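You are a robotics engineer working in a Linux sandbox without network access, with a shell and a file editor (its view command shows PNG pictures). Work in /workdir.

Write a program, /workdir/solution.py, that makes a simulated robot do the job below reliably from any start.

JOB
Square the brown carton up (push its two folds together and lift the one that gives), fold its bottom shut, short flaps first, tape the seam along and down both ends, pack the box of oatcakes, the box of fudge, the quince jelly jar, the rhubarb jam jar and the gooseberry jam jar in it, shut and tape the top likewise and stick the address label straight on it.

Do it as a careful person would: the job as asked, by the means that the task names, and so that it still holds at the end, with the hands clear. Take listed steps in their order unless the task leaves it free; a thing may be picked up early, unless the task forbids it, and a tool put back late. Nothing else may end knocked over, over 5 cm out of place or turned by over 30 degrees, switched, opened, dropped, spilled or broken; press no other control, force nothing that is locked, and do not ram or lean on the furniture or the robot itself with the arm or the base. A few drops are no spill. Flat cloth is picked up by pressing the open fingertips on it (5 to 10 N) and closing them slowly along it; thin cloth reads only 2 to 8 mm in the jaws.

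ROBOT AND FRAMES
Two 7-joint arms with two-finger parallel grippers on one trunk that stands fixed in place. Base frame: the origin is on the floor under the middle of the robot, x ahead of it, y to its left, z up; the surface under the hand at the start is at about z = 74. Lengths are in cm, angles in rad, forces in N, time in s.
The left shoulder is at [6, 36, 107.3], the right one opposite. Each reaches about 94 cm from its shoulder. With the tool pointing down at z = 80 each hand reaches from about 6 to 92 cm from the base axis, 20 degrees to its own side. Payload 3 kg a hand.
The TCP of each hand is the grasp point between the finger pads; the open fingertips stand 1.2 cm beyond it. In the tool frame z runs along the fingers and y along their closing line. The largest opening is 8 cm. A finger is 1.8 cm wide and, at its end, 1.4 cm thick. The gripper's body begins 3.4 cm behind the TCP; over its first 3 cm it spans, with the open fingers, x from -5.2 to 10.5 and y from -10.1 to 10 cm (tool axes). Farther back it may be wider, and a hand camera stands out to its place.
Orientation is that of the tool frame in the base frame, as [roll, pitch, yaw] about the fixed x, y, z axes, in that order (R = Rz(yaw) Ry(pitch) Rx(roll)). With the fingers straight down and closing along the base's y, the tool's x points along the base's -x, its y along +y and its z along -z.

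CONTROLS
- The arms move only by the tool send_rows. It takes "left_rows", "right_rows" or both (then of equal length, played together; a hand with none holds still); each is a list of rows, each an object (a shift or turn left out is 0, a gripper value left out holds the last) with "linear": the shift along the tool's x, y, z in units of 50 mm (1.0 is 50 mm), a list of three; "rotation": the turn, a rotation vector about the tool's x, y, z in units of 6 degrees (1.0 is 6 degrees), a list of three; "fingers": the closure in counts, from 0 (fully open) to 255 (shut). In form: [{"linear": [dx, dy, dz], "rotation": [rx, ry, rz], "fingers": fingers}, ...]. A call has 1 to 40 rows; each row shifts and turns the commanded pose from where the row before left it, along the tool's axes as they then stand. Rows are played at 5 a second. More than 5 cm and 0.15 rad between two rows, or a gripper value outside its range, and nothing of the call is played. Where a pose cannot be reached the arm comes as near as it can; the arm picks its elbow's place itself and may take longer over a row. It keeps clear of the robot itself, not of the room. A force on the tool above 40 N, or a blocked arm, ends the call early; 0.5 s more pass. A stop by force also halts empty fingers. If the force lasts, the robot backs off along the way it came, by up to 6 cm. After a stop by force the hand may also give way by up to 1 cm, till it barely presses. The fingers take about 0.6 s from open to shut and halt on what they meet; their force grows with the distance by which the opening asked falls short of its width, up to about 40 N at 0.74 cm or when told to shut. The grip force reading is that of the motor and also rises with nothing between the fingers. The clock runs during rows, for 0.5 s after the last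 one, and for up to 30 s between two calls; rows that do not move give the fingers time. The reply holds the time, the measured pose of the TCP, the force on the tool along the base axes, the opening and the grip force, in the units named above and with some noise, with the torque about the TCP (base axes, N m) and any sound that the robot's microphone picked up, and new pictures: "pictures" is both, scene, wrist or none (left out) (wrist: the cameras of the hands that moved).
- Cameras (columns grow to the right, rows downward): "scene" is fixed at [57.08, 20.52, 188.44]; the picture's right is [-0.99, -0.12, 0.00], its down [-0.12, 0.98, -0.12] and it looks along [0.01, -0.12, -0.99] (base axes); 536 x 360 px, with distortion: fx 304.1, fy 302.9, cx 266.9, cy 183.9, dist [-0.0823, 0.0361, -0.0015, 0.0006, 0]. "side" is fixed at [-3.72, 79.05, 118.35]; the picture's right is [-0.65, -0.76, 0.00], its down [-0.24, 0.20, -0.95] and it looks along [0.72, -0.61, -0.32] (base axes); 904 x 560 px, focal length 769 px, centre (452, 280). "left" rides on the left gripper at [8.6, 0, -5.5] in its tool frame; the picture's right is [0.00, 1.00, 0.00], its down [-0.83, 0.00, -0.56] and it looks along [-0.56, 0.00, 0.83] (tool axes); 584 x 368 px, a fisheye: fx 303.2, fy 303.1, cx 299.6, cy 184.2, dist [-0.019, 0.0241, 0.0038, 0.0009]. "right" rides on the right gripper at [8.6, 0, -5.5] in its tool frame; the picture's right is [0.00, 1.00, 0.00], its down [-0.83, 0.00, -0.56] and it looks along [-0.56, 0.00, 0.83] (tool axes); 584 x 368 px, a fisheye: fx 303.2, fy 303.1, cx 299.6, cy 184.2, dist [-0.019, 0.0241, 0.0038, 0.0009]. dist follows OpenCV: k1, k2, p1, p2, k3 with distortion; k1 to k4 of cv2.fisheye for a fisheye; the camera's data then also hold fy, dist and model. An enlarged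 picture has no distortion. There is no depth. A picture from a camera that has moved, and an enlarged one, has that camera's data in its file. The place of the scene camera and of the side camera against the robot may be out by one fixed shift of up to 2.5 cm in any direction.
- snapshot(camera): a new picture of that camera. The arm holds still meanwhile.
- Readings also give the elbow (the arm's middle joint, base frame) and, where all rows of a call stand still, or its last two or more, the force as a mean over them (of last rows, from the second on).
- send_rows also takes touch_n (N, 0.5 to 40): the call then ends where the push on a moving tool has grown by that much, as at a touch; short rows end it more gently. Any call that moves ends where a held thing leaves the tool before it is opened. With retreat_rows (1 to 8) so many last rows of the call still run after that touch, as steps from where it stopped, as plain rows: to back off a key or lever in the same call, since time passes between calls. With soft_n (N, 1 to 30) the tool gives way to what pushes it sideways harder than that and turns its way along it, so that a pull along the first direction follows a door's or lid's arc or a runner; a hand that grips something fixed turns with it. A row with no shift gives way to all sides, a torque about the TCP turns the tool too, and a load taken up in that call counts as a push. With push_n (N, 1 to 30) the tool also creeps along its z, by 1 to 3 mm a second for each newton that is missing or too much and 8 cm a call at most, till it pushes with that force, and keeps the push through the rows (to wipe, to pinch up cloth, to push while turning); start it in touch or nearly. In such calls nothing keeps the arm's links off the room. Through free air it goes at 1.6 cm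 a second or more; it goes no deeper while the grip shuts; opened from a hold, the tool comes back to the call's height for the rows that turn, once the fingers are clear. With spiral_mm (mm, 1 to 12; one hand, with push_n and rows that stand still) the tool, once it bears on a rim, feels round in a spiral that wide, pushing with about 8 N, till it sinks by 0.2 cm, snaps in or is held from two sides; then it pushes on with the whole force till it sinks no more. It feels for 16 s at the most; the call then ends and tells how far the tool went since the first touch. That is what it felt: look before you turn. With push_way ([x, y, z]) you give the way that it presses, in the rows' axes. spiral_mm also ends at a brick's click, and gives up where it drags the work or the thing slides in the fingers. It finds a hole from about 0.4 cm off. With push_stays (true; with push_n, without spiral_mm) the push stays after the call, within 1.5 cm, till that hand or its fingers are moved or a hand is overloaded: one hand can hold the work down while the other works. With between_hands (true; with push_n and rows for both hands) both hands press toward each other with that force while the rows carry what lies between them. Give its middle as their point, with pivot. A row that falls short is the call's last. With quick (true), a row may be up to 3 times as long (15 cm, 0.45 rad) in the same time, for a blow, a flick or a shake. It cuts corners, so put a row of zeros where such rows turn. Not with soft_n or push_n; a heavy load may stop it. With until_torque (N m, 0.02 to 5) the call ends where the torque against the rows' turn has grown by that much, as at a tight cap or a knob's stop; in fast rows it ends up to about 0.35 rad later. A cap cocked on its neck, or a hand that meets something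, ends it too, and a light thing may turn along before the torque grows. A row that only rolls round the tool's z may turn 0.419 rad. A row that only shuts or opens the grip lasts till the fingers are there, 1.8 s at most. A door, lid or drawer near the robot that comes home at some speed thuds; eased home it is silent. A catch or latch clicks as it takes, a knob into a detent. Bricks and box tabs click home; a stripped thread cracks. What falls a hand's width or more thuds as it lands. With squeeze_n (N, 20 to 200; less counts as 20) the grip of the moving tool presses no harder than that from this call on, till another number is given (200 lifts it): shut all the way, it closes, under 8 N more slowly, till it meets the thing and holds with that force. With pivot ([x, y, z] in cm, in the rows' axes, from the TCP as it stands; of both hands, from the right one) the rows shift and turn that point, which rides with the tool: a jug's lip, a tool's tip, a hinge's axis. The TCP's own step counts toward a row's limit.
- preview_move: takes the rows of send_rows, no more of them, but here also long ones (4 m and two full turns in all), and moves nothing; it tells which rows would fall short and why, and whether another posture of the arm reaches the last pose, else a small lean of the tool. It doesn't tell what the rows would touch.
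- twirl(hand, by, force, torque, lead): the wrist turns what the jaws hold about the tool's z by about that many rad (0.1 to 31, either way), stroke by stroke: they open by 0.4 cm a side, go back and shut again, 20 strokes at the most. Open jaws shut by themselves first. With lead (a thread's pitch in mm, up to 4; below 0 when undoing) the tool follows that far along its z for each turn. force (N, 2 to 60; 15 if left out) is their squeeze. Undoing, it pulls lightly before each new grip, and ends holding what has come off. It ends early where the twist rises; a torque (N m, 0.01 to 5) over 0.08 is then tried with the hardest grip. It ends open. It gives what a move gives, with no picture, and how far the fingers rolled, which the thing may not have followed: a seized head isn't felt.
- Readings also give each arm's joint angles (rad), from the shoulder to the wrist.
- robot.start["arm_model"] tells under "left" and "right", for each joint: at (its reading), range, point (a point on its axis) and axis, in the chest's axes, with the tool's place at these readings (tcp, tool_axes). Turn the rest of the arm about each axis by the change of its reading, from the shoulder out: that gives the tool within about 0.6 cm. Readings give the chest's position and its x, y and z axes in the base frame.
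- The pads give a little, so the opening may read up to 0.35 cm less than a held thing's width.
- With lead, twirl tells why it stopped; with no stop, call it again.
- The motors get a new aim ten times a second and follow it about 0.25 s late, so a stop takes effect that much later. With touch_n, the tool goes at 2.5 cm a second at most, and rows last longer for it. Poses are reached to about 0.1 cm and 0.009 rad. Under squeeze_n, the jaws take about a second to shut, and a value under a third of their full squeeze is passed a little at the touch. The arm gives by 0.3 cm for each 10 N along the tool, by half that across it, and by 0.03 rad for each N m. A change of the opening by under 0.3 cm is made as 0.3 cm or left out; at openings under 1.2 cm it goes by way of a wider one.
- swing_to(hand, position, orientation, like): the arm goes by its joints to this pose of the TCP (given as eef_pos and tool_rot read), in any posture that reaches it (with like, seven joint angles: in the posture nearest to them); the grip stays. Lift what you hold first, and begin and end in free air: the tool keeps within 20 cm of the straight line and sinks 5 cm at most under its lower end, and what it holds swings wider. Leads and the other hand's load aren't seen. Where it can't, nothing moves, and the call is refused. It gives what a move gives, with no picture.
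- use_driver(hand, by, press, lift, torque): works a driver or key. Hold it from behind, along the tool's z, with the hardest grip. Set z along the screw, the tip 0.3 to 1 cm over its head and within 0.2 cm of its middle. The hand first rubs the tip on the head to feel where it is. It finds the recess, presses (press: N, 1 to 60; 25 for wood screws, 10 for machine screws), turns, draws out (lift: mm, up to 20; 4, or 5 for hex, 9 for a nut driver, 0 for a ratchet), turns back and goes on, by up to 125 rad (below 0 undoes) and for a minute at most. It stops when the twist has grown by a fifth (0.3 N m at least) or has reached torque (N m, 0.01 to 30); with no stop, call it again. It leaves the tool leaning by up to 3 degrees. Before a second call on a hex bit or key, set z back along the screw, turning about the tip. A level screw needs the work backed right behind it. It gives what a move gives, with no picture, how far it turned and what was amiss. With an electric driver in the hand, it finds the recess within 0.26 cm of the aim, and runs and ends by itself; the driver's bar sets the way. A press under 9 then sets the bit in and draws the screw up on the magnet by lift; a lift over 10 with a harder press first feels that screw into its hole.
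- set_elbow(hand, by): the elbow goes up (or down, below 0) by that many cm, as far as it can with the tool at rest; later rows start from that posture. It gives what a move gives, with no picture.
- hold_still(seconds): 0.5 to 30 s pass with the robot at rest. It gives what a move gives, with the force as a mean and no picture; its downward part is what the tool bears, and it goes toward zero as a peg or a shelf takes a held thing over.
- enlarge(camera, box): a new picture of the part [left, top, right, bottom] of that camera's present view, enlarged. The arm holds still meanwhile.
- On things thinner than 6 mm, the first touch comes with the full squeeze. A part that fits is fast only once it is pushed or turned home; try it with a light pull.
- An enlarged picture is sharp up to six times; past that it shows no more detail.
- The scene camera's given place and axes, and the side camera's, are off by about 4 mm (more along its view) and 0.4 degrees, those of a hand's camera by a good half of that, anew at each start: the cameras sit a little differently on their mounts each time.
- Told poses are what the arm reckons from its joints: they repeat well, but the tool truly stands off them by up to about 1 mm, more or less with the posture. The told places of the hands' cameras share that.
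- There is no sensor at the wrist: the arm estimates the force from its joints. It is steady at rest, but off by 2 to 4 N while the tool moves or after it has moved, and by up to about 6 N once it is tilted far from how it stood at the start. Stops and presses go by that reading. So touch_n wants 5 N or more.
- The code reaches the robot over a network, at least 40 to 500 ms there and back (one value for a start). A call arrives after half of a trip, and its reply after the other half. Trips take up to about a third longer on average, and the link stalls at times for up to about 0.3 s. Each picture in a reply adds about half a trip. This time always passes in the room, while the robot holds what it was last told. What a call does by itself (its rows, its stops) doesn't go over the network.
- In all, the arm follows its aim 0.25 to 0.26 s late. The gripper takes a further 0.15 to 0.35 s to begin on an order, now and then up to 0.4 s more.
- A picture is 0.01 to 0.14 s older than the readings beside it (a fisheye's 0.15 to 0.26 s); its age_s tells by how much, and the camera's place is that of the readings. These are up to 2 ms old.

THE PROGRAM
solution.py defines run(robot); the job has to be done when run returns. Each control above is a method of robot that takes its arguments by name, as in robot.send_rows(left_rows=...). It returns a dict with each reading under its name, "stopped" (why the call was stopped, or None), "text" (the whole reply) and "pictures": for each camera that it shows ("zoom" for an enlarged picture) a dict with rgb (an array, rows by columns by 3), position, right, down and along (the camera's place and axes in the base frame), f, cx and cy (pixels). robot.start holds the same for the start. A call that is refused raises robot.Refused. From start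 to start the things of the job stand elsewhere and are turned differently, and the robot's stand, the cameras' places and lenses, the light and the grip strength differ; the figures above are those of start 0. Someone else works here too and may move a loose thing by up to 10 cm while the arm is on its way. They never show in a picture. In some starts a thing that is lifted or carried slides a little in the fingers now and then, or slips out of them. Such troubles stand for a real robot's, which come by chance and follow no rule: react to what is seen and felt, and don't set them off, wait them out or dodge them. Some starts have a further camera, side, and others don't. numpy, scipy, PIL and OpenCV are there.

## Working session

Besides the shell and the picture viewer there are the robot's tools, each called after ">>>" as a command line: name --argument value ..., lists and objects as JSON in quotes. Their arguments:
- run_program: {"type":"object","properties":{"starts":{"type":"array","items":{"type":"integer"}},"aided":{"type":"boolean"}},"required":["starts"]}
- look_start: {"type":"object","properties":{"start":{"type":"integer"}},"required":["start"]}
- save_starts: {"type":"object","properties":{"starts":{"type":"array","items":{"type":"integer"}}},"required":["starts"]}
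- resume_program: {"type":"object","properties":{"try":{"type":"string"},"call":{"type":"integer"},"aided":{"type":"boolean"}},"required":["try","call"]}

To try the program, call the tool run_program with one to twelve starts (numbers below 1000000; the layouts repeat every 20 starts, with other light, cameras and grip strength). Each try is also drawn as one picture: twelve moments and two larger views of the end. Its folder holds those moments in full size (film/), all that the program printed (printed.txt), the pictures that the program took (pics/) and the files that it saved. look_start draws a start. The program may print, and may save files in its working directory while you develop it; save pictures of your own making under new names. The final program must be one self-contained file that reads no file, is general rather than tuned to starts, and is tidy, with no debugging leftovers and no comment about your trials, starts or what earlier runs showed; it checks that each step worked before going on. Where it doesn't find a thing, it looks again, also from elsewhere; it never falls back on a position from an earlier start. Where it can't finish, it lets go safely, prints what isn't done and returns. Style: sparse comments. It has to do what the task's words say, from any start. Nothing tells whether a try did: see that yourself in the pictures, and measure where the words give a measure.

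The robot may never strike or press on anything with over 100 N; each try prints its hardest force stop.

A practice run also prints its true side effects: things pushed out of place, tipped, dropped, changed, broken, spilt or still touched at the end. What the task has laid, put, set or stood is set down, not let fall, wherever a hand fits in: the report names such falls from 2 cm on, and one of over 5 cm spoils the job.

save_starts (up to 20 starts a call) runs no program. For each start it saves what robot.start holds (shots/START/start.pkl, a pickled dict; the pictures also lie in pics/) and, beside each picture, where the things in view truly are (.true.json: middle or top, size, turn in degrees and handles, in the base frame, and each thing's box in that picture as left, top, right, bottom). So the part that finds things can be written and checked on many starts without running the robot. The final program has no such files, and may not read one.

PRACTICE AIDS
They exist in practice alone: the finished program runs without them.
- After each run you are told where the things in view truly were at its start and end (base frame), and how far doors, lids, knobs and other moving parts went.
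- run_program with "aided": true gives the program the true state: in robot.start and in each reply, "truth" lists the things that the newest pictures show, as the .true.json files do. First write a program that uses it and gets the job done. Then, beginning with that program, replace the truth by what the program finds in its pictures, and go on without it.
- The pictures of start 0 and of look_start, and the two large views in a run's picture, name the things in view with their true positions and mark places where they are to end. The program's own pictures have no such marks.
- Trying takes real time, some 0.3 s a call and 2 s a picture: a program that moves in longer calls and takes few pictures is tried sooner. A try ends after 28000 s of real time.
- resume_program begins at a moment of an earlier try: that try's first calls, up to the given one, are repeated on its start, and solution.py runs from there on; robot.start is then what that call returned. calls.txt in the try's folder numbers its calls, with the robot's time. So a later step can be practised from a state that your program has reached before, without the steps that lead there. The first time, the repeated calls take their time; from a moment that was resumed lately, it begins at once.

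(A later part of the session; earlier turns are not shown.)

>>> run_program --starts '[0]' --aided true

```text
start 0: the program ran to its end; ended at 1 s after 4 calls; force stops 0; side effects: none; picture: runs/002_start0/film.png
truly, at the start (base frame, cm): brown carton middle [63.1, 11.4, 74.2], turned -83.0 degrees; box of oatcakes middle [69.7, 50.8, 77.4], turned -41.0 degrees; brown carton inside top [58.9, 10.9, 81.3], turned -83.0 degrees; box of fudge middle [69.3, 39.6, 77.1], turned -41.0 degrees; quince jelly jar middle [55.1, 37.6, 77.5], turned -41.0 degrees; rhubarb jam jar middle [62.6, 32.5, 77.5], turned -41.0 degrees; gooseberry jam jar middle [61.0, 44.4, 77.5], turned -41.0 degrees; address label middle [59.2, -40.1, 81.5], turned -104.0 degrees; brown carton back bottom flap middle [56.6, -3.5, 75.1], turned to 0.0 degrees (shut 90.0, open 0.0); brown carton right bottom flap middle [57.4, -6.5, 74.4], turned to -0.0 degrees (shut 90.0, open 0.0); brown carton back wall middle [64.9, -2.4, 75.1], turned to 178.0 degrees (shut 90.0, open 0.0); red tape gun middle [60.2, -25.6, 76.9], turned 0.0 degrees; brown carton front bottom flap middle [54.8, 10.3, 74.2], turned to 0.0 degrees (shut 90.0, open 0.0); brown carton left bottom flap middle [54.8, 13.4, 74.8], turned to 0.0 degrees (shut 90.0, open 0.0); brown carton back top flap middle [73.2, -1.4, 75.1], turned to 0.0 degrees (shut 90.0, open 0.0); brown carton left wall middle [62.7, 14.4, 74.8], turned to 2.0 degrees (shut 90.0, open 0.0)
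truly, at the end (base frame, cm): brown carton middle [63.1, 11.4, 74.2], turned -83.0 degrees; box of oatcakes middle [69.7, 50.8, 77.4], turned -41.0 degrees; brown carton inside top [58.9, 10.9, 81.3], turned -83.0 degrees; box of fudge middle [69.3, 39.6, 77.1], turned -41.0 degrees; quince jelly jar middle [55.1, 37.6, 77.5], turned -41.0 degrees; rhubarb jam jar middle [62.6, 32.5, 77.5], turned -41.0 degrees; gooseberry jam jar middle [61.0, 44.4, 77.5], turned -41.0 degrees; address label middle [59.2, -40.1, 81.5], turned -104.0 degrees; brown carton back bottom flap middle [56.6, -3.5, 75.1], turned to 0.0 degrees (shut 90.0, open 0.0); brown carton right bottom flap middle [57.4, -6.5, 74.4], turned to -0.0 degrees (shut 90.0, open 0.0); brown carton back wall middle [64.9, -2.4, 75.1], turned to 178.0 degrees (shut 90.0, open 0.0); red tape gun middle [60.2, -25.6, 76.9], turned 0.0 degrees; brown carton front bottom flap middle [54.8, 10.3, 74.2], turned to 0.0 degrees (shut 90.0, open 0.0); brown carton left bottom flap middle [54.8, 13.4, 74.8], turned to 0.0 degrees (shut 90.0, open 0.0); brown carton back top flap middle [73.2, -1.4, 75.1], turned to 0.0 degrees (shut 90.0, open 0.0); brown carton left wall middle [62.7, 14.4, 74.8], turned to 2.0 degrees (shut 90.0, open 0.0)
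truly, parts that move: brown carton back bottom flap turns from 90 (shut) to 0 (open) degrees: 0 at the start, 0 to 0 on the way, 0 at the end; brown carton right bottom flap turns from 90 (shut) to 0 (open) degrees: -0 at the start, -0 to -0 on the way, -0 at the end; brown carton back wall turns from 90 (shut) to 0 (open) degrees: 178 at the start, 178 to 178 on the way, 178 at the end; brown carton front bottom flap turns from 90 (shut) to 0 (open) degrees: 0 at the start, 0 to 0 on the way, 0 at the end; brown carton left bottom flap turns from 90 (shut) to 0 (open) degrees: 0 at the start, 0 to 0 on the way, 0 at the end; brown carton back top flap turns from 90 (shut) to 0 (open) degrees: 0 at the start, 0 to 0 on the way, 0 at the end; brown carton left wall turns from 90 (shut) to 0 (open) degrees: 2 at the start, 2 to 2 on the way, 2 at the end
address label', 'centre': [59.2, -40.1, 81.5], 'size': [7.6, 11.4, 0.0], 'yaw': -104.0, 'tilt': 0, 'foot_top_z': [81.4, 81.6]}
{'name': 'brown carton back bottom flap', 'centre': [56.6, -3.5, 75.1], 'handles': [[54.3, -7.1, 75.1]], 'moves': 'turns', 'axis': [0.13, -0.99, 0.0], 'pivot': [60.1, -3.1, 75.1], 'now': 0.0, 'shut_open': [90.0, 0.0]}
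{'name': 'brown carton right bottom flap', 'centre': [57.4, -6.5, 74.4], 'handles': [[54.4, -4.6, 74.3]], 'moves': 'turns', 'axis': [-0.13, 0.99, -0.03], 'pivot': [60.9, -6.0, 74.4], 'now': -0.0, 'shut_open': [90.0, 0.0]}
{'name': 'brown carton back wall', 'centre': [64.9, -2.4, 75.1], 'moves': 'turns', 'axis': [-0.99, -0.13, 0.0], 'pivot': [66.2, -12.4, 74.9], 'now': 178.0, 'shut_open': [90.0, 0.0]}
{'name': 'red tape gun', 'centre': [60.2, -25.6, 76.9], 'size': [30.7, 12.5, 5.8], 'yaw': 0.0, 'tilt': 0, 'foot_top_z': [74.0, 79.8], 'handles': [[50.8, -27.2, 76.9]]}
{'name': 'brown carton front bottom flap', 'centre': [54.8, 10.3, 74.2], 'handles': [[51.7, 13.2, 74.2]], 'moves': 'turns', 'axis': [-0.13, 0.99, 0.0], 'pivot': [58.3, 10.8, 74.2], 'now': 0.0, 'shut_open': [90.0, 0.0]}
{'name': 'brown carton left bottom flap', 'centre': [54.8, 13.4, 74.8], 'handles': [[52.4, 10.8, 74.9]], 'moves': 'turns', 'axis': [0.13, -0.99, 0.03], 'pivot': [58.3, 13.8, 74.8], 'now': 0.0, 'shut_open': [90.0, 0.0]}
{'name': 'brown carton back top flap', 'centre': [73.2, -1.4, 75.1], 'handles': [[75.9, -1.0, 75.1]], 'moves': 'turns', 'axis': [-0.13, 0.99, 0.0], 'pivot': [69.7, -1.8, 75.1], 'now': 0.0, 'shut_open': [90.0, 0.0]}
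{'name': 'brown carton left wall', 'centre': [62.7, 14.4, 74.8], 'moves': 'turns', 'axis': [-0.99, -0.13, 0.0], 'pivot': [63.6, 7.5, 74.9], 'now': 2.0, 'shut_open': [90.0, 0.0]}
2.24 times; it has an f, cx and cy of its own
{'position': array([ -3.72,  79.05, 118.35]), 'right': array([-0.6456, -0.7637,  0.    ]), 'down': array([-0.2424,  0.205 , -0.9483]), 'along': array([ 0.7242, -0.6122, -0.3175]), 'f': 1723.2, 'cx': 456.5, 'cy': 358.4, 'age_s': 0.047} (560, 904, 3)
['Refused', '__class__', '__delattr__', '__dict__', '__dir__', '__doc__', '__eq__', '__firstlineno__', '__format__', '__ge__', '__getattr__', '__getattribute__', '__getstate__', '__gt__', '__hash__', '__init__', '__init_subclass__', '__le__', '__lt__', '__module__', '__ne__', '__new__', '__reduce__', '__reduce_ex__', '__repr__', '__setattr__', '__sizeof__', '__static_attributes__', '__str__', '__subclasshook__', '__weakref__', '_answer', '_n', 'start']
```

```bash
cd /workdir; ls -R runs | head -50; cat runs/002_start0/calls.txt
```

```text
runs:
002_start0

runs/002_start0:
calls.txt
film
film.png
pics
printed.txt
solution.py

runs/002_start0/film:
00_0s.png
01_0s.png
02_0s.png
03_0s.png
04_0s.png
05_0s.png
06_1s.png
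07_1s.png
08_1s.png
09_1s.png
10_1s.png
11_1s.png

runs/002_start0/pics:
000_left.json
000_left.png
000_right.json
000_right.png
000_scene.json
000_scene.png
000_side.json
000_side.png
001_zoom.json
001_zoom.png
002_zoom.json
002_zoom.png
003_zoom.json
003_zoom.png
004_zoom.json
004_zoom.png
1 0.1 s enlarge
2 0.4 s enlarge
3 0.6 s enlarge
4 0.8 s enlarge
```

View /workdir/runs/002_start0/pics/001_zoom.png

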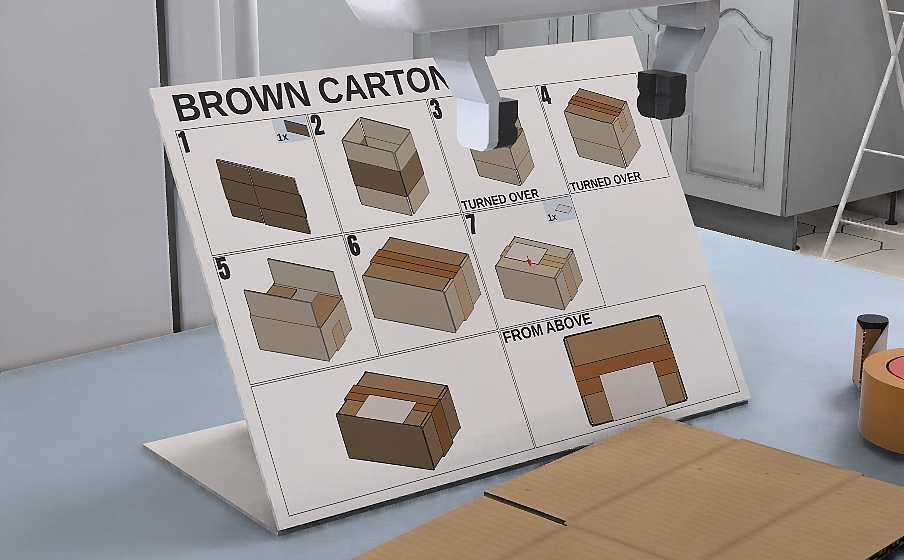

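View /workdir/runs/002_start0/pics/002_zoom.png

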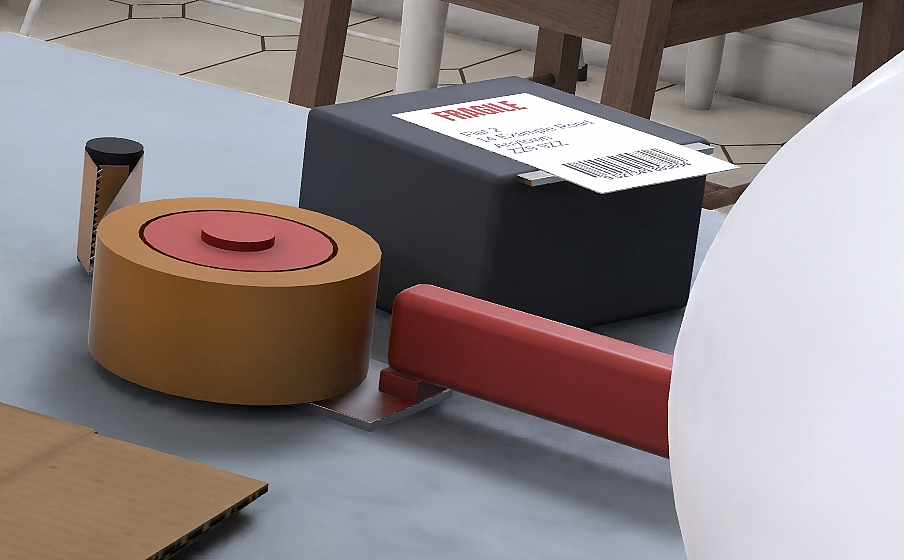

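View /workdir/runs/002_start0/pics/003_zoom.png

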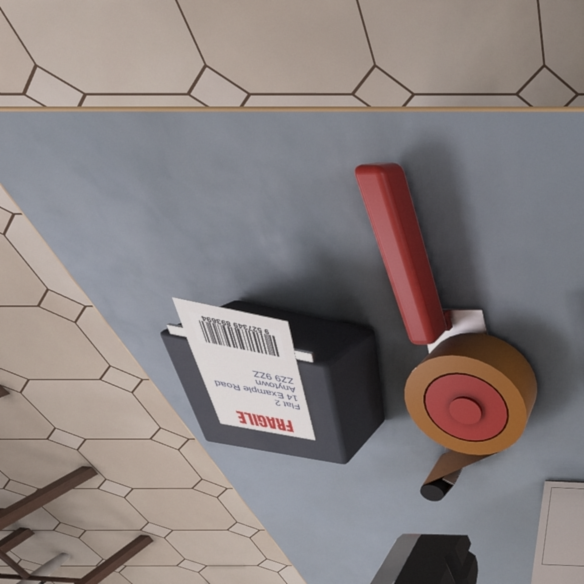

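View /workdir/runs/002_start0/film.png

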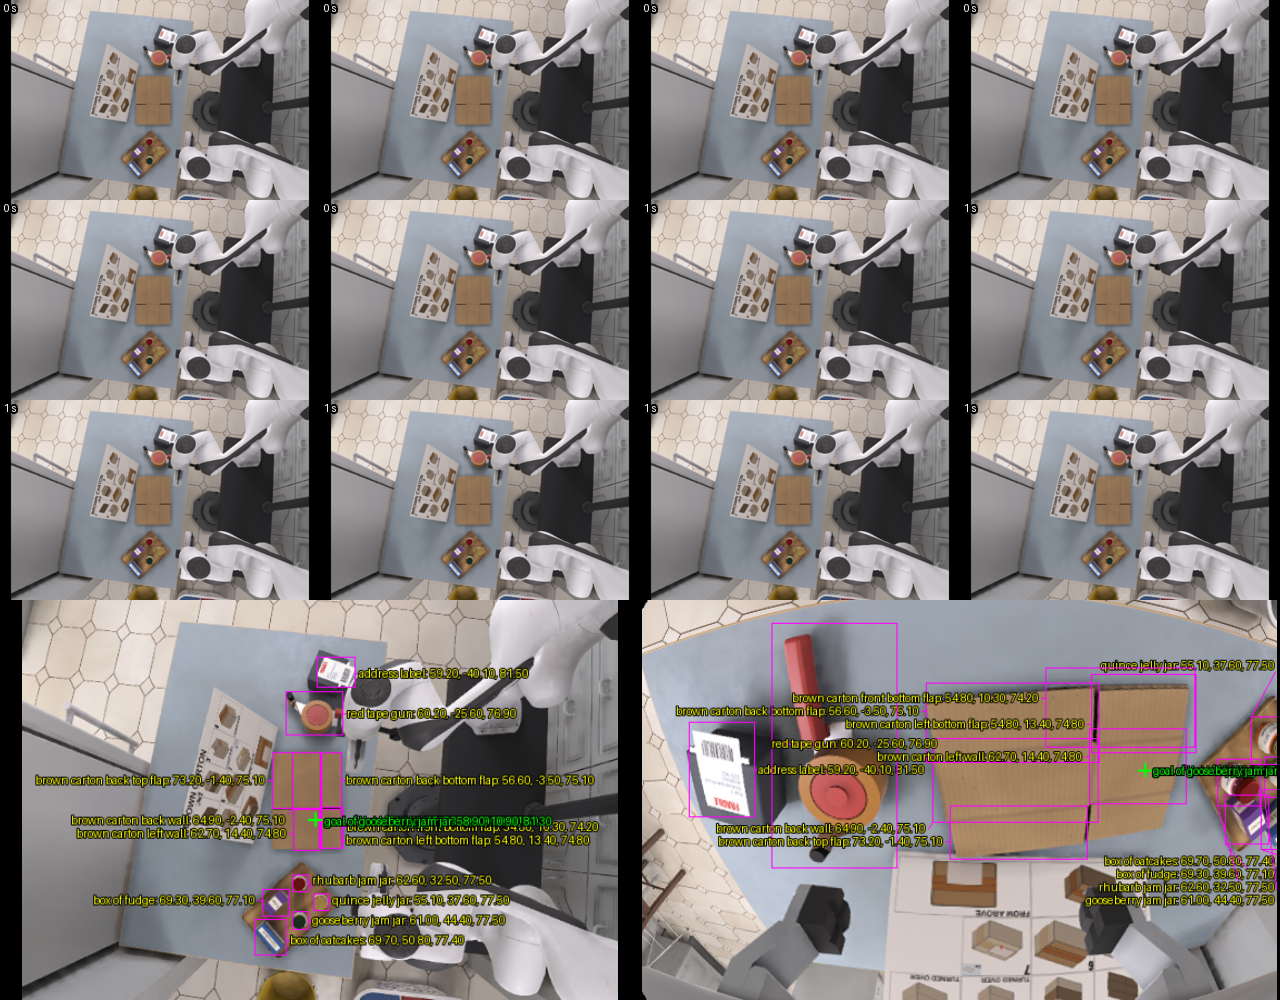

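```bash
cd /workdir; mkdir -p dev; cat > dev/lib.py <<'E'
import numpy as np, math, json
from scipy.spatial.transform import Rotation as Rot
np.set_printoptions(precision=2, suppress=True, linewidth=160)
V=lambda *a: np.array(a,float)
X,Y,Z=np.eye(3)
def unit(v):
    v=np.asarray(v,float); return v/np.linalg.norm(v)
def rot(axis,deg): return Rot.from_rotvec(unit(axis)*math.radians(deg)).as_matrix()
def frame(z,x):
    z=unit(z); x=np.asarray(x,float); x=unit(x-z*(x@z)); return np.column_stack([x,np.cross(z,x),z])
DOWN=frame(-Z,-X)
def rv(R): return Rot.from_matrix(R).as_rotvec()
class Bot:
    def __init__(s,robot):
        s.r=robot; s.last=robot.start; s.truth={}; s.pics={}; s.note(robot.start)
    def note(s,r):
        if 'left_eef_pos' in r: s.last=r
        for t in r.get('truth',[]) or []: s.truth[t['name']]=t
        s.pics.update(r.get('pictures') or {})
        return r
    def pose(s,h):
        return V(*s.last[h+'_eef_pos']), Rot.from_euler('xyz',s.last[h+'_tool_rot']).as_matrix()
    def force(s,h): return V(*s.last[h+'_ft_force'])
    def show(s,tag=''):
        r=s.last
        print(tag,'t=%.1f'%r['time_s'],'stopped:',r.get('stopped'), r.get('sound',''))
        for h in ('left','right'):
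            print('   ',h,r[h+'_eef_pos'],r[h+'_tool_rot'],'F',r[h+'_ft_force'],'T',r[h+'_ft_torque'],'w',r[h+'_width'],r[h+'_grasp_force'],'q',np.array(r[h+'_joint angles']))
    def path(s,way,step=4.0,turn=0.13,**kw):
        """way: {hand:[(p,R,fingers or None)...]} equal lengths"""
        cur={h:s.pose(h) for h in way}; rows={h:[] for h in way}
        n=len(next(iter(way.values())))
        for i in range(n):
            k=1
            for h in way:
                p,R=cur[h]; w=way[h][i]
                k=max(k,math.ceil(np.linalg.norm(w[0]-p)/step-1e-6),math.ceil(np.linalg.norm(rv(R.T@w[1]))/turn-1e-6))
            for h in way:
                p,R=cur[h]; w=way[h][i]; d=(w[0]-p)/k; a=rv(R.T@w[1])/k
                for j in range(k):
                    row={'linear':list(R.T@d/5),'rotation':list(a/math.radians(6))}
                    if len(w)>2 and w[2] is not None: row['fingers']=int(w[2])
                    rows[h].append(row); R=R@Rot.from_rotvec(a).as_matrix()
                cur[h]=(V(*w[0]),w[1])
        m=len(next(iter(rows.values())))
        pics=kw.pop('pictures',None)
        for i in range(0,m,40):
            k2=dict(kw)
            if pics and i+40>=m: k2['pictures']=pics
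            r=s.note(s.r.send_rows(**{h+'_rows':rows[h][i:i+40] for h in rows},**k2))
            if r['stopped']: break
        return r
    def go(s,h,p,R=None,f=None,**kw):
        return s.path({h:[(V(*p),s.pose(h)[1] if R is None else R,f)]},**kw)
    def grip(s,h,f,n=1,**kw):
        return s.note(s.r.send_rows(**{h+'_rows':[{'fingers':int(f)}]*n},**kw))
    def snap(s,c): return s.note(s.r.snapshot(camera=c))
    def zoom(s,c,box): return s.note(s.r.enlarge(camera=c,box=[int(b) for b in box]))
    def zoom_at(s,c,p,size):
        cam=s.r.start['pictures'][c] if c in s.r.start.get('pictures',{}) and c in('side','scene') else s.pics[c]
        d=V(*p)-cam['position']; z=d@cam['along']; u=cam['cx']+cam['f']*(d@cam['right'])/z; v=cam['cy']+cam['f']*(d@cam['down'])/z
        r=cam['f']*size/z/2; H,W=cam['rgb'].shape[:2]
        return s.zoom(c,[max(0,u-r*W/H),max(0,v-r),min(W,u+r*W/H),min(H,v+r)])
def cam_pose(target,dist,along,up):
    """tool pose whose camera looks at target along a direction; up = tool x hint"""
    a=unit(along); Rc=frame(a,up)
    Rt=Rc@frame(V(-0.56,0,0.83),X).T
    return V(*target)-a*dist-Rt@V(8.6,0,-5.5),Rt
E
cat > solution.py <<'E'
import sys,os
print(os.getcwd(), os.listdir('.'))
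sys.path.insert(0,'/workdir/dev')
from lib import *
def run(robot):
    b=Bot(robot)
    g=V(*b.truth['red tape gun']['centre'])
    b.go('right',g+V(8,0,12),DOWN@rot(Y,0),pictures='wrist'); b.show(); print(b.last['text']); print(b.last.keys())
    p,R=cam_pose(g+V(10,0,0),22,-Z,-X)
    b.go('right',p,R,pictures='both'); b.show()
    b.zoom('right',[200,84,400,284])
    p,R=cam_pose(g+V(0,0,0),30,-Z,-X)
    b.go('right',p,R,pictures='wrist'); b.show()
    b.zoom('right',[120,4,480,364])
    p,R=cam_pose(g+V(12,3,0),26,V(0,-1,-1.2),-X)
    b.go('right',p,R,pictures='wrist'); b.show()
    b.zoom('right',[220,104,380,264])
    b.go('right',g+V(0,0,30),DOWN)
    p,R=cam_pose(g+V(12,3,0),26,V(0.3,1,-1.2),-X)
    b.go('right',p,R,pictures='wrist'); b.show()
    b.zoom('right',[220,104,380,264])
E
```

```text
(no output)
```

>>> run_program --starts '[0]' --aided true

```text
start 0: the program ran to its end; ended at 16 s after 10 calls; force stops 0; side effects: none; picture: runs/003_start0/film.png
truly, at the start (base frame, cm): brown carton middle [63.1, 11.4, 74.2], turned -83.0 degrees; box of oatcakes middle [69.7, 50.8, 77.4], turned -41.0 degrees; brown carton inside top [58.9, 10.9, 81.3], turned -83.0 degrees; box of fudge middle [69.3, 39.6, 77.1], turned -41.0 degrees; quince jelly jar middle [55.1, 37.6, 77.5], turned -41.0 degrees; rhubarb jam jar middle [62.6, 32.5, 77.5], turned -41.0 degrees; gooseberry jam jar middle [61.0, 44.4, 77.5], turned -41.0 degrees; address label middle [59.2, -40.1, 81.5], turned -104.0 degrees; brown carton back bottom flap middle [56.6, -3.5, 75.1], turned to 0.0 degrees (shut 90.0, open 0.0); brown carton right bottom flap middle [57.4, -6.5, 74.4], turned to -0.0 degrees (shut 90.0, open 0.0); brown carton back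 wall middle [64.9, -2.4, 75.1], turned to 178.0 degrees (shut 90.0, open 0.0); red tape gun middle [60.2, -25.6, 76.9], turned 0.0 degrees; brown carton front bottom flap middle [54.8, 10.3, 74.2], turned to 0.0 degrees (shut 90.0, open 0.0); brown carton left bottom flap middle [54.8, 13.4, 74.8], turned to 0.0 degrees (shut 90.0, open 0.0); brown carton back top flap middle [73.2, -1.4, 75.1], turned to 0.0 degrees (shut 90.0, open 0.0); brown carton left wall middle [62.7, 14.4, 74.8], turned to 2.0 degrees (shut 90.0, open 0.0)
truly, at the end (base frame, cm): brown carton middle [63.1, 11.4, 74.2], turned -83.0 degrees; box of oatcakes middle [69.7, 50.8, 77.4], turned -41.0 degrees; brown carton inside top [58.9, 10.9, 81.3], turned -83.0 degrees; box of fudge middle [69.3, 39.6, 77.1], turned -41.0 degrees; quince jelly jar middle [55.1, 37.6, 77.5], turned -41.0 degrees; rhubarb jam jar middle [62.6, 32.5, 77.5], turned -41.0 degrees; gooseberry jam jar middle [61.0, 44.4, 77.5], turned -41.0 degrees; address label middle [59.2, -40.1, 81.5], turned -104.0 degrees; label feeder middle [61.7, -40.7, 77.7], turned -104.0 degrees; red tape gun middle [60.2, -25.6, 76.9], turned 0.0 degrees; brown carton right wall middle [65.3, -5.5, 74.4], turned to 2.0 degrees (shut 90.0, open 0.0); brown carton right top flap middle [73.2, -4.4, 74.4], turned to -0.0 degrees (shut 90.0, open 0.0); brown carton right bottom flap middle [57.4, -6.5, 74.4], turned to -0.0 degrees (shut 90.0, open 0.0); brown carton back wall middle [64.9, -2.4, 75.1], turned to 178.0 degrees (shut 90.0, open 0.0); brown carton back top flap middle [73.2, -1.4, 75.1], turned to 0.0 degrees (shut 90.0, open 0.0); brown carton back bottom flap middle [56.6, -3.5, 75.1], turned to 0.0 degrees (shut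 90.0, open 0.0)
truly, parts that move: brown carton back bottom flap turns from 90 (shut) to 0 (open) degrees: 0 at the start, 0 to 0 on the way, 0 at the end; brown carton right bottom flap turns from 90 (shut) to 0 (open) degrees: -0 at the start, -0 to -0 on the way, -0 at the end; brown carton back wall turns from 90 (shut) to 0 (open) degrees: 178 at the start, 178 to 178 on the way, 178 at the end; brown carton front bottom flap turns from 90 (shut) to 0 (open) degrees: 0 at the start, 0 to 0 on the way, 0 at the end; brown carton left bottom flap turns from 90 (shut) to 0 (open) degrees: 0 at the start, 0 to 0 on the way, 0 at the end; brown carton back top flap turns from 90 (shut) to 0 (open) degrees: 0 at the start, 0 to 0 on the way, 0 at the end; brown carton left wall turns from 90 (shut) to 0 (open) degrees: 2 at the start, 2 to 2 on the way, 2 at the end; brown carton right wall turns from 90 (shut) to 0 (open) degrees: 2 at the start, 2 to 2 on the way, 2 at the end
  0.15]
time_s: 3.0
left_eef_pos: [43.49, 31.91, 108.1]
left_tool_rot: [-3.141, 0.0, -3.14]
left_ft_force: [0.1, 1.0, -0.1]
left_ft_torque: [-0.14, 0.03, -0.09]
left_width: 7.99
left_grasp_force: 0.0
left_joint angles: [0.093, -0.538, 0.016, 2.574, 0.009, 1.105, 0.101]
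left_elbow: [-3.09, 36.7, 138.69]
right_eef_pos: [68.11, -25.54, 88.92]
right_tool_rot: [-3.141, 0.0, -3.141]
right_ft_force: [-0.4, 0.8, -1.0]
right_ft_torque: [-0.03, -0.1, -0.01]
right_width: 7.99
right_grasp_force: 0.1
right_joint angles: [0.206, 0.473, -0.042, 1.908, 0.028, 0.763, 0.15]
right_elbow: [27.31, -31.89, 131.69]
right joints allow a turn about the tool's z of: [2.443, -4.363]
chest position: [0.01, -0.01, 107.29]
chest axes: [[1.0, 0.0, 0.0], [0.0, 1.0, 0.0], [0.0, 0.0, 1.0]]
dict_keys(['stopped', 'text', 'time_s', 'left_eef_pos', 'left_tool_rot', 'left_ft_force', 'left_ft_torque', 'left_width', 'left_grasp_force', 'left_joint angles', 'left_elbow', 'right_eef_pos', 'right_tool_rot', 'right_ft_force', 'right_ft_torque', 'right_width', 'right_grasp_force', 'right_joint angles', 'right_elbow', "right joints allow a turn about the tool's z of", 'chest position', 'chest axes', 'truth', 'pictures'])
 t=4.8 stopped: None 
    left [43.46, 31.91, 108.1] [-3.141, 0.0, -3.14] F [-0.6, 1.5, -0.3] T [-0.12, -0.18, 0.0] w 7.99 0.1 q [ 0.09 -0.54  0.02  2.57  0.01  1.1   0.1 ]
    right [73.83, -25.54, 89.64] [3.14, -0.544, -3.138] F [-1.2, -0.3, -0.1] T [0.06, -0.15, -0.24] w 7.99 0.0 q [ 0.13  1.21 -0.01  0.54  0.08  1.93  0.13]
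 t=7.6 stopped: None 
    left [43.48, 31.92, 108.1] [-3.141, 0.0, -3.14] F [0.4, 0.5, -1.8] T [0.05, 0.05, 0.02] w 7.99 0.0 q [ 0.09 -0.54  0.02  2.57  0.01  1.1   0.1 ]
    right [64.27, -25.7, 97.36] [-3.136, -0.599, 3.14] F [-0.8, 0.6, 0.2] T [0.07, -0.04, 0.03] w 7.99 0.0 q [ 0.15  0.62 -0.01  1.39  0.08  1.73  0.13]
 t=9.5 stopped: None 
    left [43.47, 31.92, 108.1] [-3.141, 0.0, -3.14] F [0.6, 0.9, -0.1] T [0.06, 0.1, 0.09] w 7.99 0.1 q [ 0.09 -0.54  0.02  2.57  0.01  1.1   0.1 ]
    right [69.69, -19.45, 93.85] [-2.774, -0.566, 2.934] F [-0.1, 0.4, -0.2] T [-0.16, 0.1, -0.02] w 7.99 0.1 q [ 0.3   1.23 -0.05  0.41 -0.05  2.15  0.35]
 t=15.4 stopped: None 
    left [43.49, 31.91, 108.1] [-3.141, 0.0, -3.14] F [0.9, 0.3, -0.4] T [0.15, 0.27, -0.02] w 7.99 0.2 q [ 0.09 -0.54  0.02  2.57  0.01  1.1   0.1 ]
    right [73.0, -33.56, 90.1] [2.403, -0.307, -2.878] F [0.4, 0.6, 0.7] T [-0.09, -0.19, 0.14] w 7.99 0.0 q [-0.11  0.93 -0.04  1.11  0.59  1.67 -0.4 ]
```

```bash
cd /workdir; head -3 runs/003_start0/printed.txt; ls runs/003_start0/pics/*.png; cat > dev/mont.py <<'E'
import sys,cv2,numpy as np,glob,os
# usage: mont.py run cols height pattern...
run=sorted(glob.glob('/workdir/runs/%s*'%sys.argv[1]))[-1] if sys.argv[1]!='L' else sorted(glob.glob('/workdir/runs/*'),key=lambda p:int(os.path.basename(p).split('_')[0]))[-1]
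cols=int(sys.argv[2]); H=int(sys.argv[3]); fs=[]
for p in sys.argv[4:]: fs+=sorted(glob.glob(run+'/'+(p if '/' in p else 'pics/'+p)+'*.png'))
fs=[f for f in fs if not os.path.basename(f).startswith('000_') or 'film' in f or any(a.startswith('000') for a in sys.argv[4:])]
ims=[]
for f in fs:
    i=cv2.imread(f); i=cv2.resize(i,(int(i.shape[1]*H/i.shape[0]),H),interpolation=cv2.INTER_AREA)
    cv2.putText(i,os.path.basename(f)[:-4],(4,14),0,0.5,(0,255,255),1); ims.append(i)
rows=[np.hstack(ims[k:k+cols]) for k in range(0,len(ims),cols)]
W=max(r.shape[1] for r in rows)
cv2.imwrite('/tmp/m.png',np.vstack([np.pad(r,((0,0),(0,W-r.shape[1]),(0,0))) for r in rows])); print(run,len(fs))
E
python3 dev/mont.py L 2 584 '*zoom'
```

```text
/workdir/runs/003_start0 ['.link', 'solution.py', 'printed.txt', 'pics']
 t=3.0 stopped: None 
    left [43.49, 31.91, 108.1] [-3.141, 0.0, -3.14] F [0.1, 1.0, -0.1] T [-0.14, 0.03, -0.09] w 7.99 0.0 q [ 0.09 -0.54  0.02  2.57  0.01  1.1   0.1 ]
runs/003_start0/pics/000_left.png
runs/003_start0/pics/000_right.png
runs/003_start0/pics/000_scene.png
runs/003_start0/pics/000_side.png
runs/003_start0/pics/001_right.png
runs/003_start0/pics/002_right.png
runs/003_start0/pics/002_scene.png
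runs/003_start0/pics/003_zoom.png
runs/003_start0/pics/004_right.png
runs/003_start0/pics/005_zoom.png
runs/003_start0/pics/006_right.png
runs/003_start0/pics/007_zoom.png
runs/003_start0/pics/010_right.png
runs/003_start0/pics/011_zoom.png
/workdir/runs/003_start0 4
```

View /tmp/m.png

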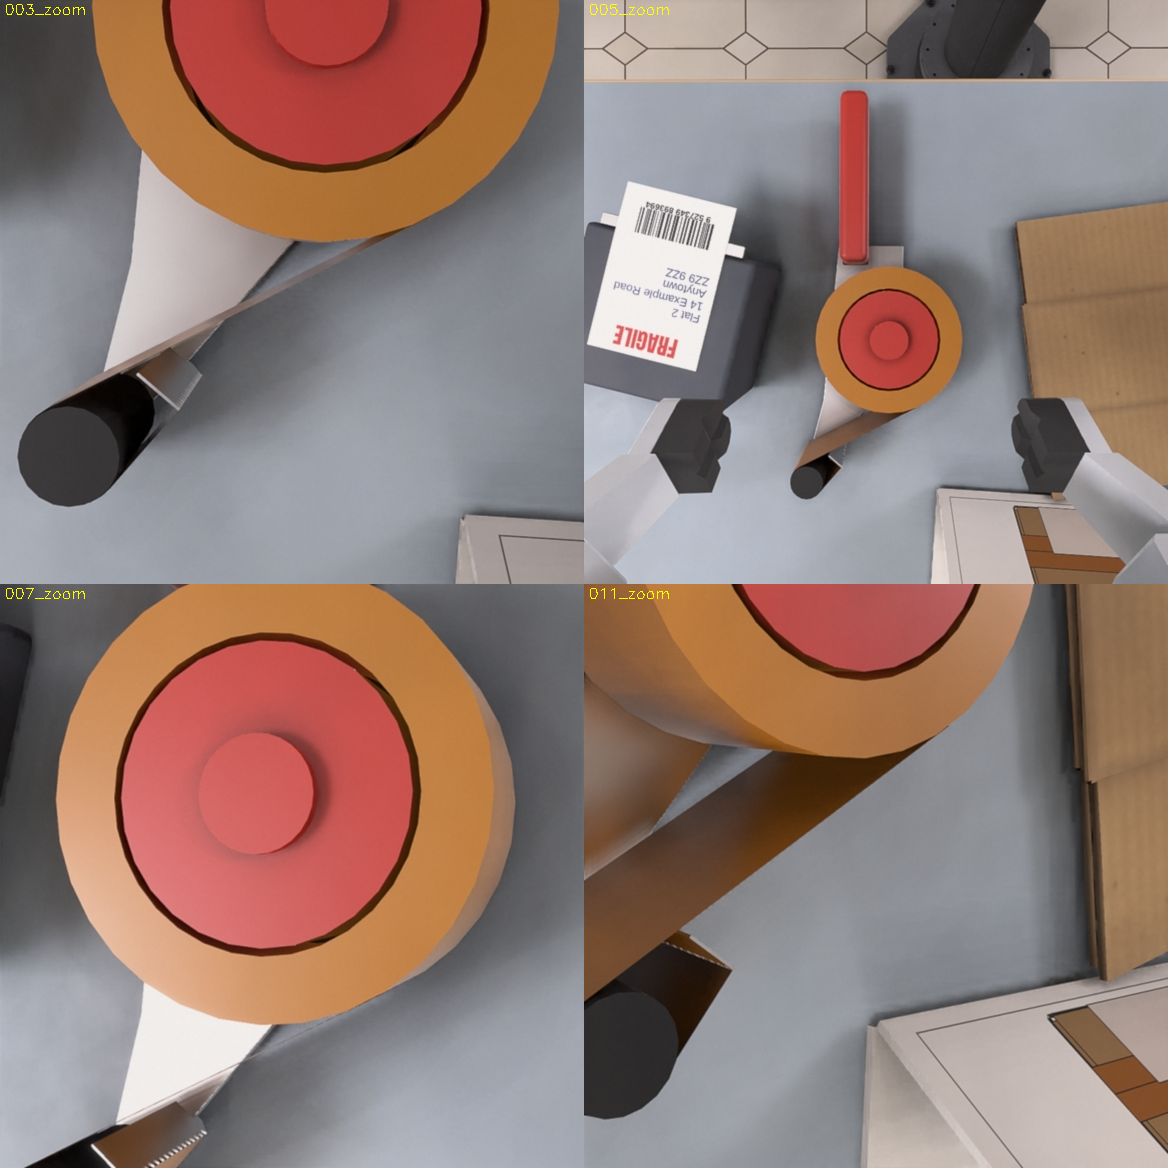

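```bash
cd /workdir; cat >> dev/lib.py <<'E'
def project(cam,P):
    d=np.asarray(P,float)-np.asarray(cam['position']); z=d@np.asarray(cam['along']); z=np.where(np.abs(z)<1e-6,1e-6,z)
    x=d@np.asarray(cam['right'])/z; y=d@np.asarray(cam['down'])/z
    m=cam.get('model')
    if m=='fisheye':
        k=cam['dist']; r=np.hypot(x,y)+1e-9; t=np.arctan(r); t2=t*t
        s=t*(1+t2*(k[0]+t2*(k[1]+t2*(k[2]+t2*k[3]))))/r; x,y=x*s,y*s
    elif m=='radial':
        k1,k2,p1,p2,k3=cam['dist']; r2=x*x+y*y; s=1+r2*(k1+r2*(k2+r2*k3))
        x,y=x*s+2*p1*x*y+p2*(r2+2*x*x),y*s+p1*(r2+2*y*y)+2*p2*x*y
    uv=np.stack([cam['cx']+cam['f']*x,cam['cy']+cam.get('fy',cam['f'])*y],-1)
    return np.where((z>0)[...,None],uv,-1e4)
def ray(cam,uv):
    import cv2
    uv=np.asarray(uv,float).reshape(-1,1,2); K=np.array([[cam['f'],0,cam['cx']],[0,cam.get('fy',cam['f']),cam['cy']],[0,0,1]])
    m=cam.get('model')
    if m=='fisheye': n=cv2.fisheye.undistortPoints(uv,K,np.asarray(cam['dist'],float))
    else: n=cv2.undistortPoints(uv,K,np.asarray(cam['dist'],float) if m else None)
    n=n.reshape(-1,2)
    return n[:,:1]*np.asarray(cam['right'])+n[:,1:]*np.asarray(cam['down'])+np.asarray(cam['along'])
def hit(cam,uv,z):
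    d=ray(cam,uv); p=np.asarray(cam['position']); return p+d*((z-p[2])/d[:,2:])
def ortho(cam,z,x0,x1,y0,y1,res):
    import cv2
    xs=np.arange(x1,x0,-res); ys=np.arange(y1,y0,-res)
    P=np.stack(np.broadcast_arrays(xs[:,None],ys[None,:],z),-1)
    uv=project(cam,P).astype(np.float32)
    return cv2.remap(cam['rgb'],uv[...,0],uv[...,1],cv2.INTER_LINEAR)
def load(path):
    import cv2
    c=json.load(open(path+'.json')); c['rgb']=cv2.imread(path+'.png')[...,::-1].copy()
    for k in('position','right','down','along'): c[k]=np.array(c[k])
    return c
E
python3 -c "
import sys; sys.path.insert(0,'dev')
from lib import *
import cv2
ims=[]
for s in range(20):
    c=load(f'shots/{s}/pics/000_scene'); im=ortho(c,74,15,115,-70,70,0.35)[...,::-1].copy()
    for x in range(20,115,20): cv2.putText(im,str(x),(0,int((115-x)/0.35)+4),0,0.35,(0,0,255),1)
    cv2.drawMarker(im,(200,int((115-50)/0.35)),(0,0,255),0,8)
    cv2.putText(im,str(s),(370,20),0,0.6,(0,255,255),2); ims.append(im)
cv2.imwrite('/tmp/m.png',np.vstack([np.hstack(ims[k:k+4]) for k in range(0,20,4)]))
"
```

```text
(no output)
```

View /tmp/m.png

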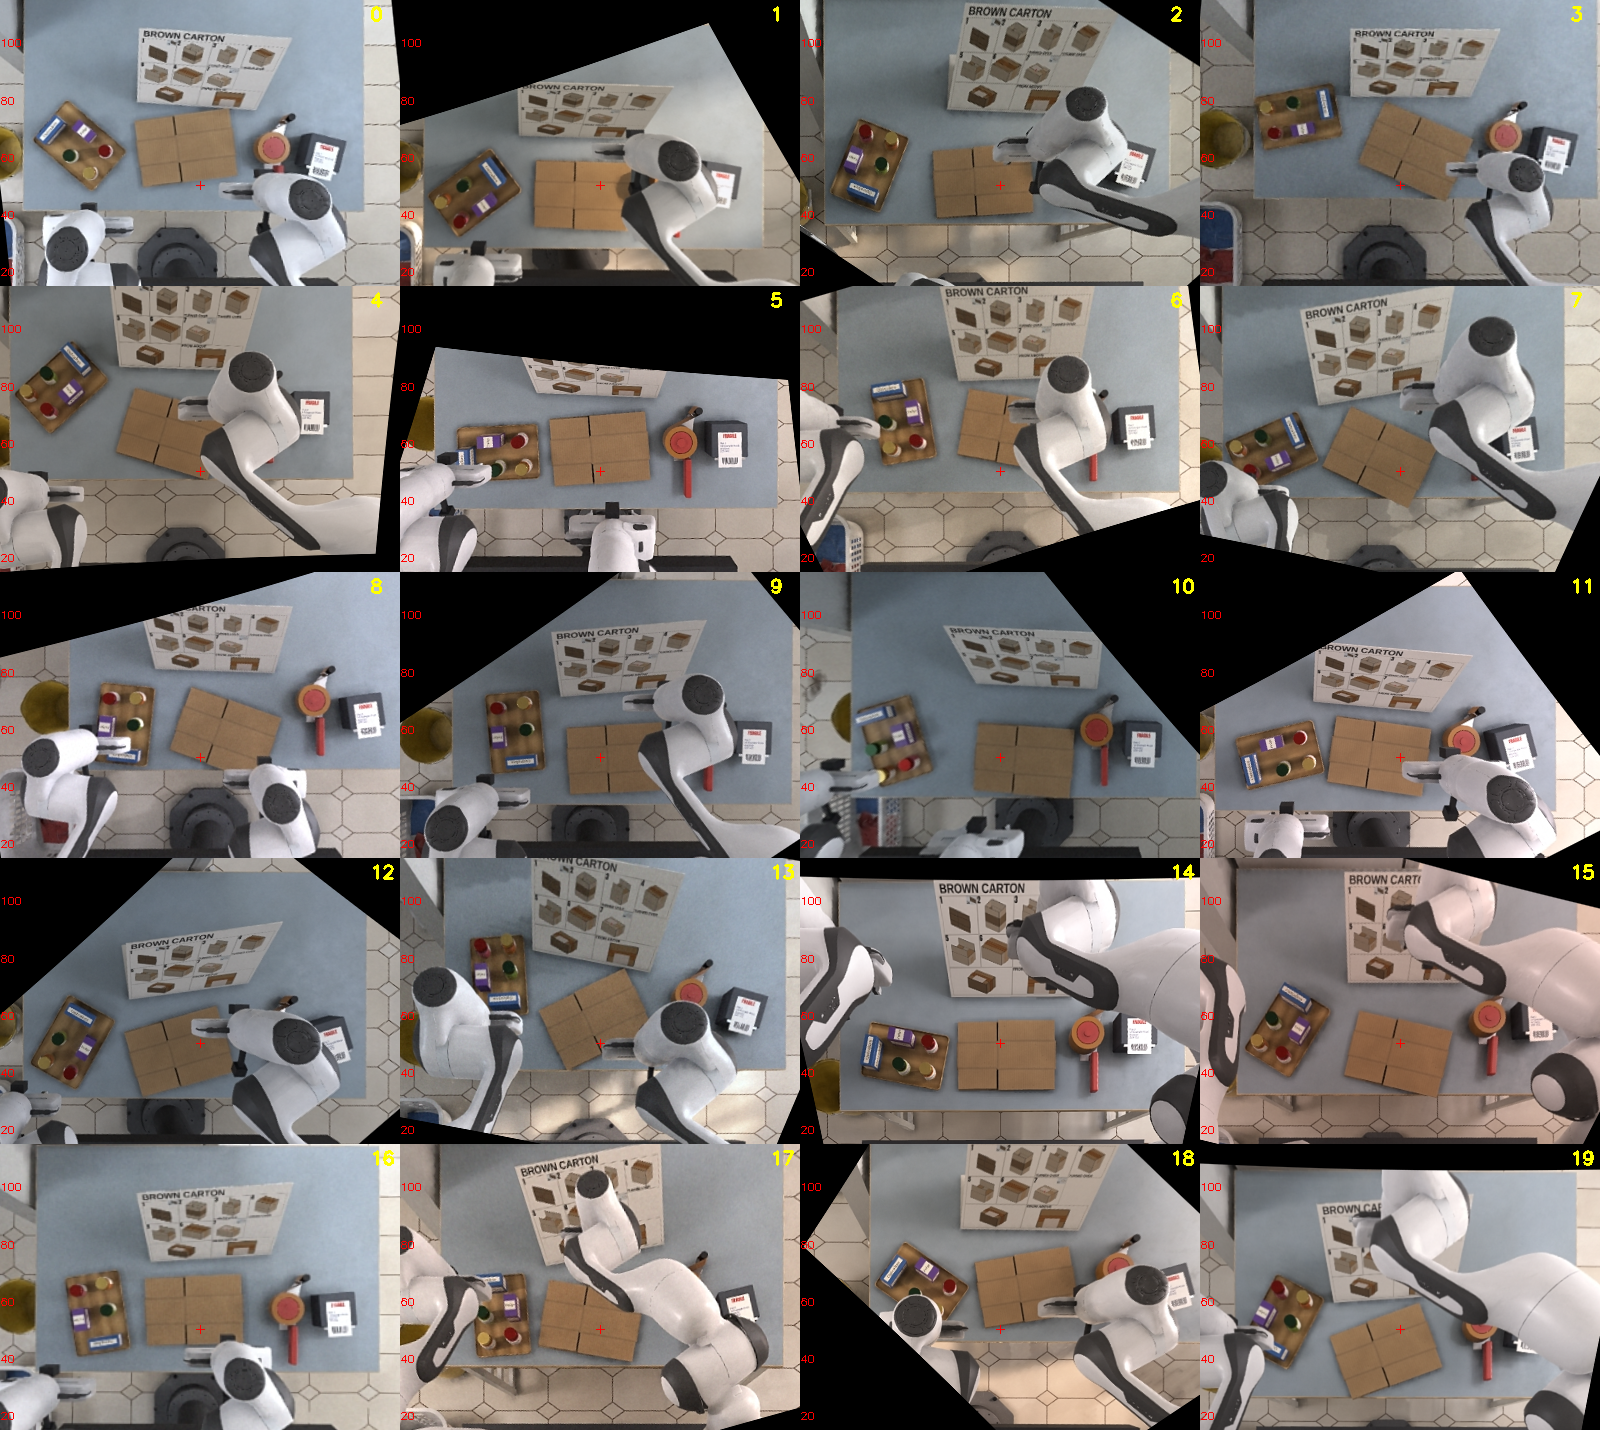

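```bash
cd /workdir; cat >> dev/lib.py <<'E'
def angles(b):
    return {n.replace('brown carton ','').replace(' flap','').replace('bottom','b').replace('top','t'):t['now'] for n,t in sorted(b.truth.items()) if 'now' in t}
def brief(b,tag=''):
    r=b.last
    print(tag,'t=%.1f'%r['time_s'],r.get('stopped') or '',{k:v for k,v in r.items() if 'sound' in k or 'heard' in k} or '',' L',r['left_eef_pos'],r['left_ft_force'],'R',r['right_eef_pos'],r['right_ft_force'])
def tr(b,tag=''):
    c=b.truth.get('brown carton',{})
    print('  ',tag,c.get('centre'),c.get('yaw'),c.get('tilt'),angles(b))
def quiet():
    import sys,builtins
    f=open('log.txt','w',buffering=1); sys.stdout=f
E
cat > solution.py <<'E'
import sys,os
sys.path.insert(0,'/workdir/dev')
from lib import *
def run(robot):
    quiet()
    b=Bot(robot)
    c=b.truth['brown carton']; C=V(*c['centre']); C[2]=74
    ex=rot(Z,c['yaw'])@X; ey=np.cross(Z,ex)
    P=lambda s,t,z: C+ex*s+ey*t+Z*z
    RL=frame(-Z,-ex); RR=frame(-Z,ex)
    b.path({'left':[(P(-12.5,0,15),RL,100),(P(-12.5,0,1.5),RL,100)],'right':[(P(26.5,0,15),RR,100),(P(26.5,0,1.5),RR,100)]}); brief(b)
    b.go('left',P(-12.5,0,0.5),touch_n=5); brief(b,'table')
    print(b.last['text'])
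    b.go('left',P(-12.5,0,1.35))
    b.go('right',P(26.5,0,1.35))
    b.go('left',P(-10.95,0,1.35),step=0.5); brief(b)
    b.go('right',P(24,0,1.35),touch_n=6,step=0.2); brief(b,'touch')
    print(b.last['text'][:200]); print(len(b.last.get('truth',[])))
    b.zoom_at('side',P(7,0,3),25)
    s0=(b.pose('right')[0]-C)@ex
    for th in (5,10,15,20,30,40,50,60):
        t=math.radians(th)
        b.go('right',P(s0-14*(1-math.cos(t)),0,0.85+14*math.sin(t)-min(1.5,th/20)),step=0.5); brief(b,th)
        if th in (10,30,60): b.zoom_at('side',P(7,0,3),25)
        tr(b)
    b.go('right',b.pose('right')[0]+ex*5,step=0.5,pictures='scene'); tr(b)
    b.note(robot.hold_still(seconds=3))
    b.zoom_at('side',P(7,0,3),25); tr(b)
E
```

```text
(no output)
```

>>> run_program --starts '[16]' --aided true

```text
start 16: the program ran to its end; ended at 41 s after 21 calls; force stops 2, the hardest at 42 N; side effects: none; picture: runs/004_start16/film.png
truly, at the start (base frame, cm): brown carton middle [58.1, 8.5, 74.2], turned -88.0 degrees; box of oatcakes middle [47.6, 31.4, 77.4], turned 99.0 degrees; brown carton inside top [53.9, 8.3, 81.3], turned -88.0 degrees; box of fudge middle [55.2, 39.7, 77.1], turned 99.0 degrees; quince jelly jar middle [67.3, 32.1, 77.5], turned 99.0 degrees; rhubarb jam jar middle [64.9, 40.8, 77.5], turned 99.0 degrees; gooseberry jam jar middle [58.4, 30.6, 77.5], turned 99.0 degrees; address label middle [55.8, -45.7, 81.5], turned -86.0 degrees; brown carton back bottom flap middle [50.3, -5.8, 75.1], turned to 0.0 degrees (shut 90.0, open 0.0); brown carton right bottom flap middle [50.8, -8.8, 74.4], turned to -0.0 degrees (shut 90.0, open 0.0); brown carton back wall middle [58.6, -5.5, 75.1], turned to 178.0 degrees (shut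 90.0, open 0.0); brown carton front bottom flap middle [49.7, 8.1, 74.2], turned to 0.0 degrees (shut 90.0, open 0.0); brown carton left bottom flap middle [50.0, 11.2, 74.8], turned to 0.0 degrees (shut 90.0, open 0.0); brown carton back top flap middle [67.0, -5.2, 75.1], turned to 0.0 degrees (shut 90.0, open 0.0); brown carton left wall middle [58.0, 11.5, 74.8], turned to 2.0 degrees (shut 90.0, open 0.0); preserves tray middle [57.2, 35.0, 74.5], turned 99.0 degrees
truly, at the end (base frame, cm): brown carton middle [58.2, 10.0, 74.2], turned -88.0 degrees; box of oatcakes middle [47.7, 31.4, 77.4], turned 99.0 degrees; brown carton inside top [54.0, 9.9, 81.3], turned -88.0 degrees; box of fudge middle [55.2, 39.7, 77.1], turned 99.0 degrees; quince jelly jar middle [67.3, 32.1, 77.5], turned 99.0 degrees; rhubarb jam jar middle [64.9, 40.8, 77.5], turned 99.0 degrees; gooseberry jam jar middle [58.4, 30.6, 77.5], turned 100.0 degrees; address label middle [55.8, -45.7, 81.5], turned -86.0 degrees; brown carton left wall middle [58.1, 13.0, 74.8], turned to 2.0 degrees (shut 90.0, open 0.0); brown carton left top flap middle [66.1, 13.4, 74.8], turned to 0.1 degrees (shut 90.0, open 0.0); brown carton left bottom flap middle [50.1, 12.7, 74.8], turned to 0.1 degrees (shut 90.0, open 0.0); brown carton right wall middle [58.9, -7.0, 74.4], turned to 2.0 degrees (shut 90.0, open 0.0); brown carton front top flap middle [66.6, 10.4, 74.2], turned to 0.1 degrees (shut 90.0, open 0.0); preserves tray middle [57.2, 35.0, 74.5], turned 99.0 degrees; brown carton front bottom flap middle [49.8, 9.7, 74.2], turned to 0.0 degrees (shut 90.0, open 0.0); brown carton back wall middle [58.8, -3.9, 75.1], turned to 178.0 degrees (shut 90.0, open 0.0)
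truly, parts that move: brown carton back bottom flap turns from 90 (shut) to 0 (open) degrees: 0 at the start, 0 to 0 on the way, 0 at the end; brown carton right bottom flap turns from 90 (shut) to 0 (open) degrees: -0 at the start, -0 to 0.2 on the way, 0.2 at the end; brown carton back wall turns from 90 (shut) to 0 (open) degrees: 178 at the start, 178 to 178 on the way, 178 at the end; brown carton front bottom flap turns from 90 (shut) to 0 (open) degrees: 0 at the start, 0 to 0 on the way, 0 at the end; brown carton left bottom flap turns from 90 (shut) to 0 (open) degrees: 0 at the start, 0 to 0.1 on the way, 0.1 at the end; brown carton back top flap turns from 90 (shut) to 0 (open) degrees: 0 at the start, 0 to 0 on the way, 0 at the end; brown carton left wall turns from 90 (shut) to 0 (open) degrees: 2 at the start, 2 to 2 on the way, 2 at the end; brown carton left top flap turns from 90 (shut) to 0 (open) degrees: 0 at the start, 0 to 0.1 on the way, 0.1 at the end
```

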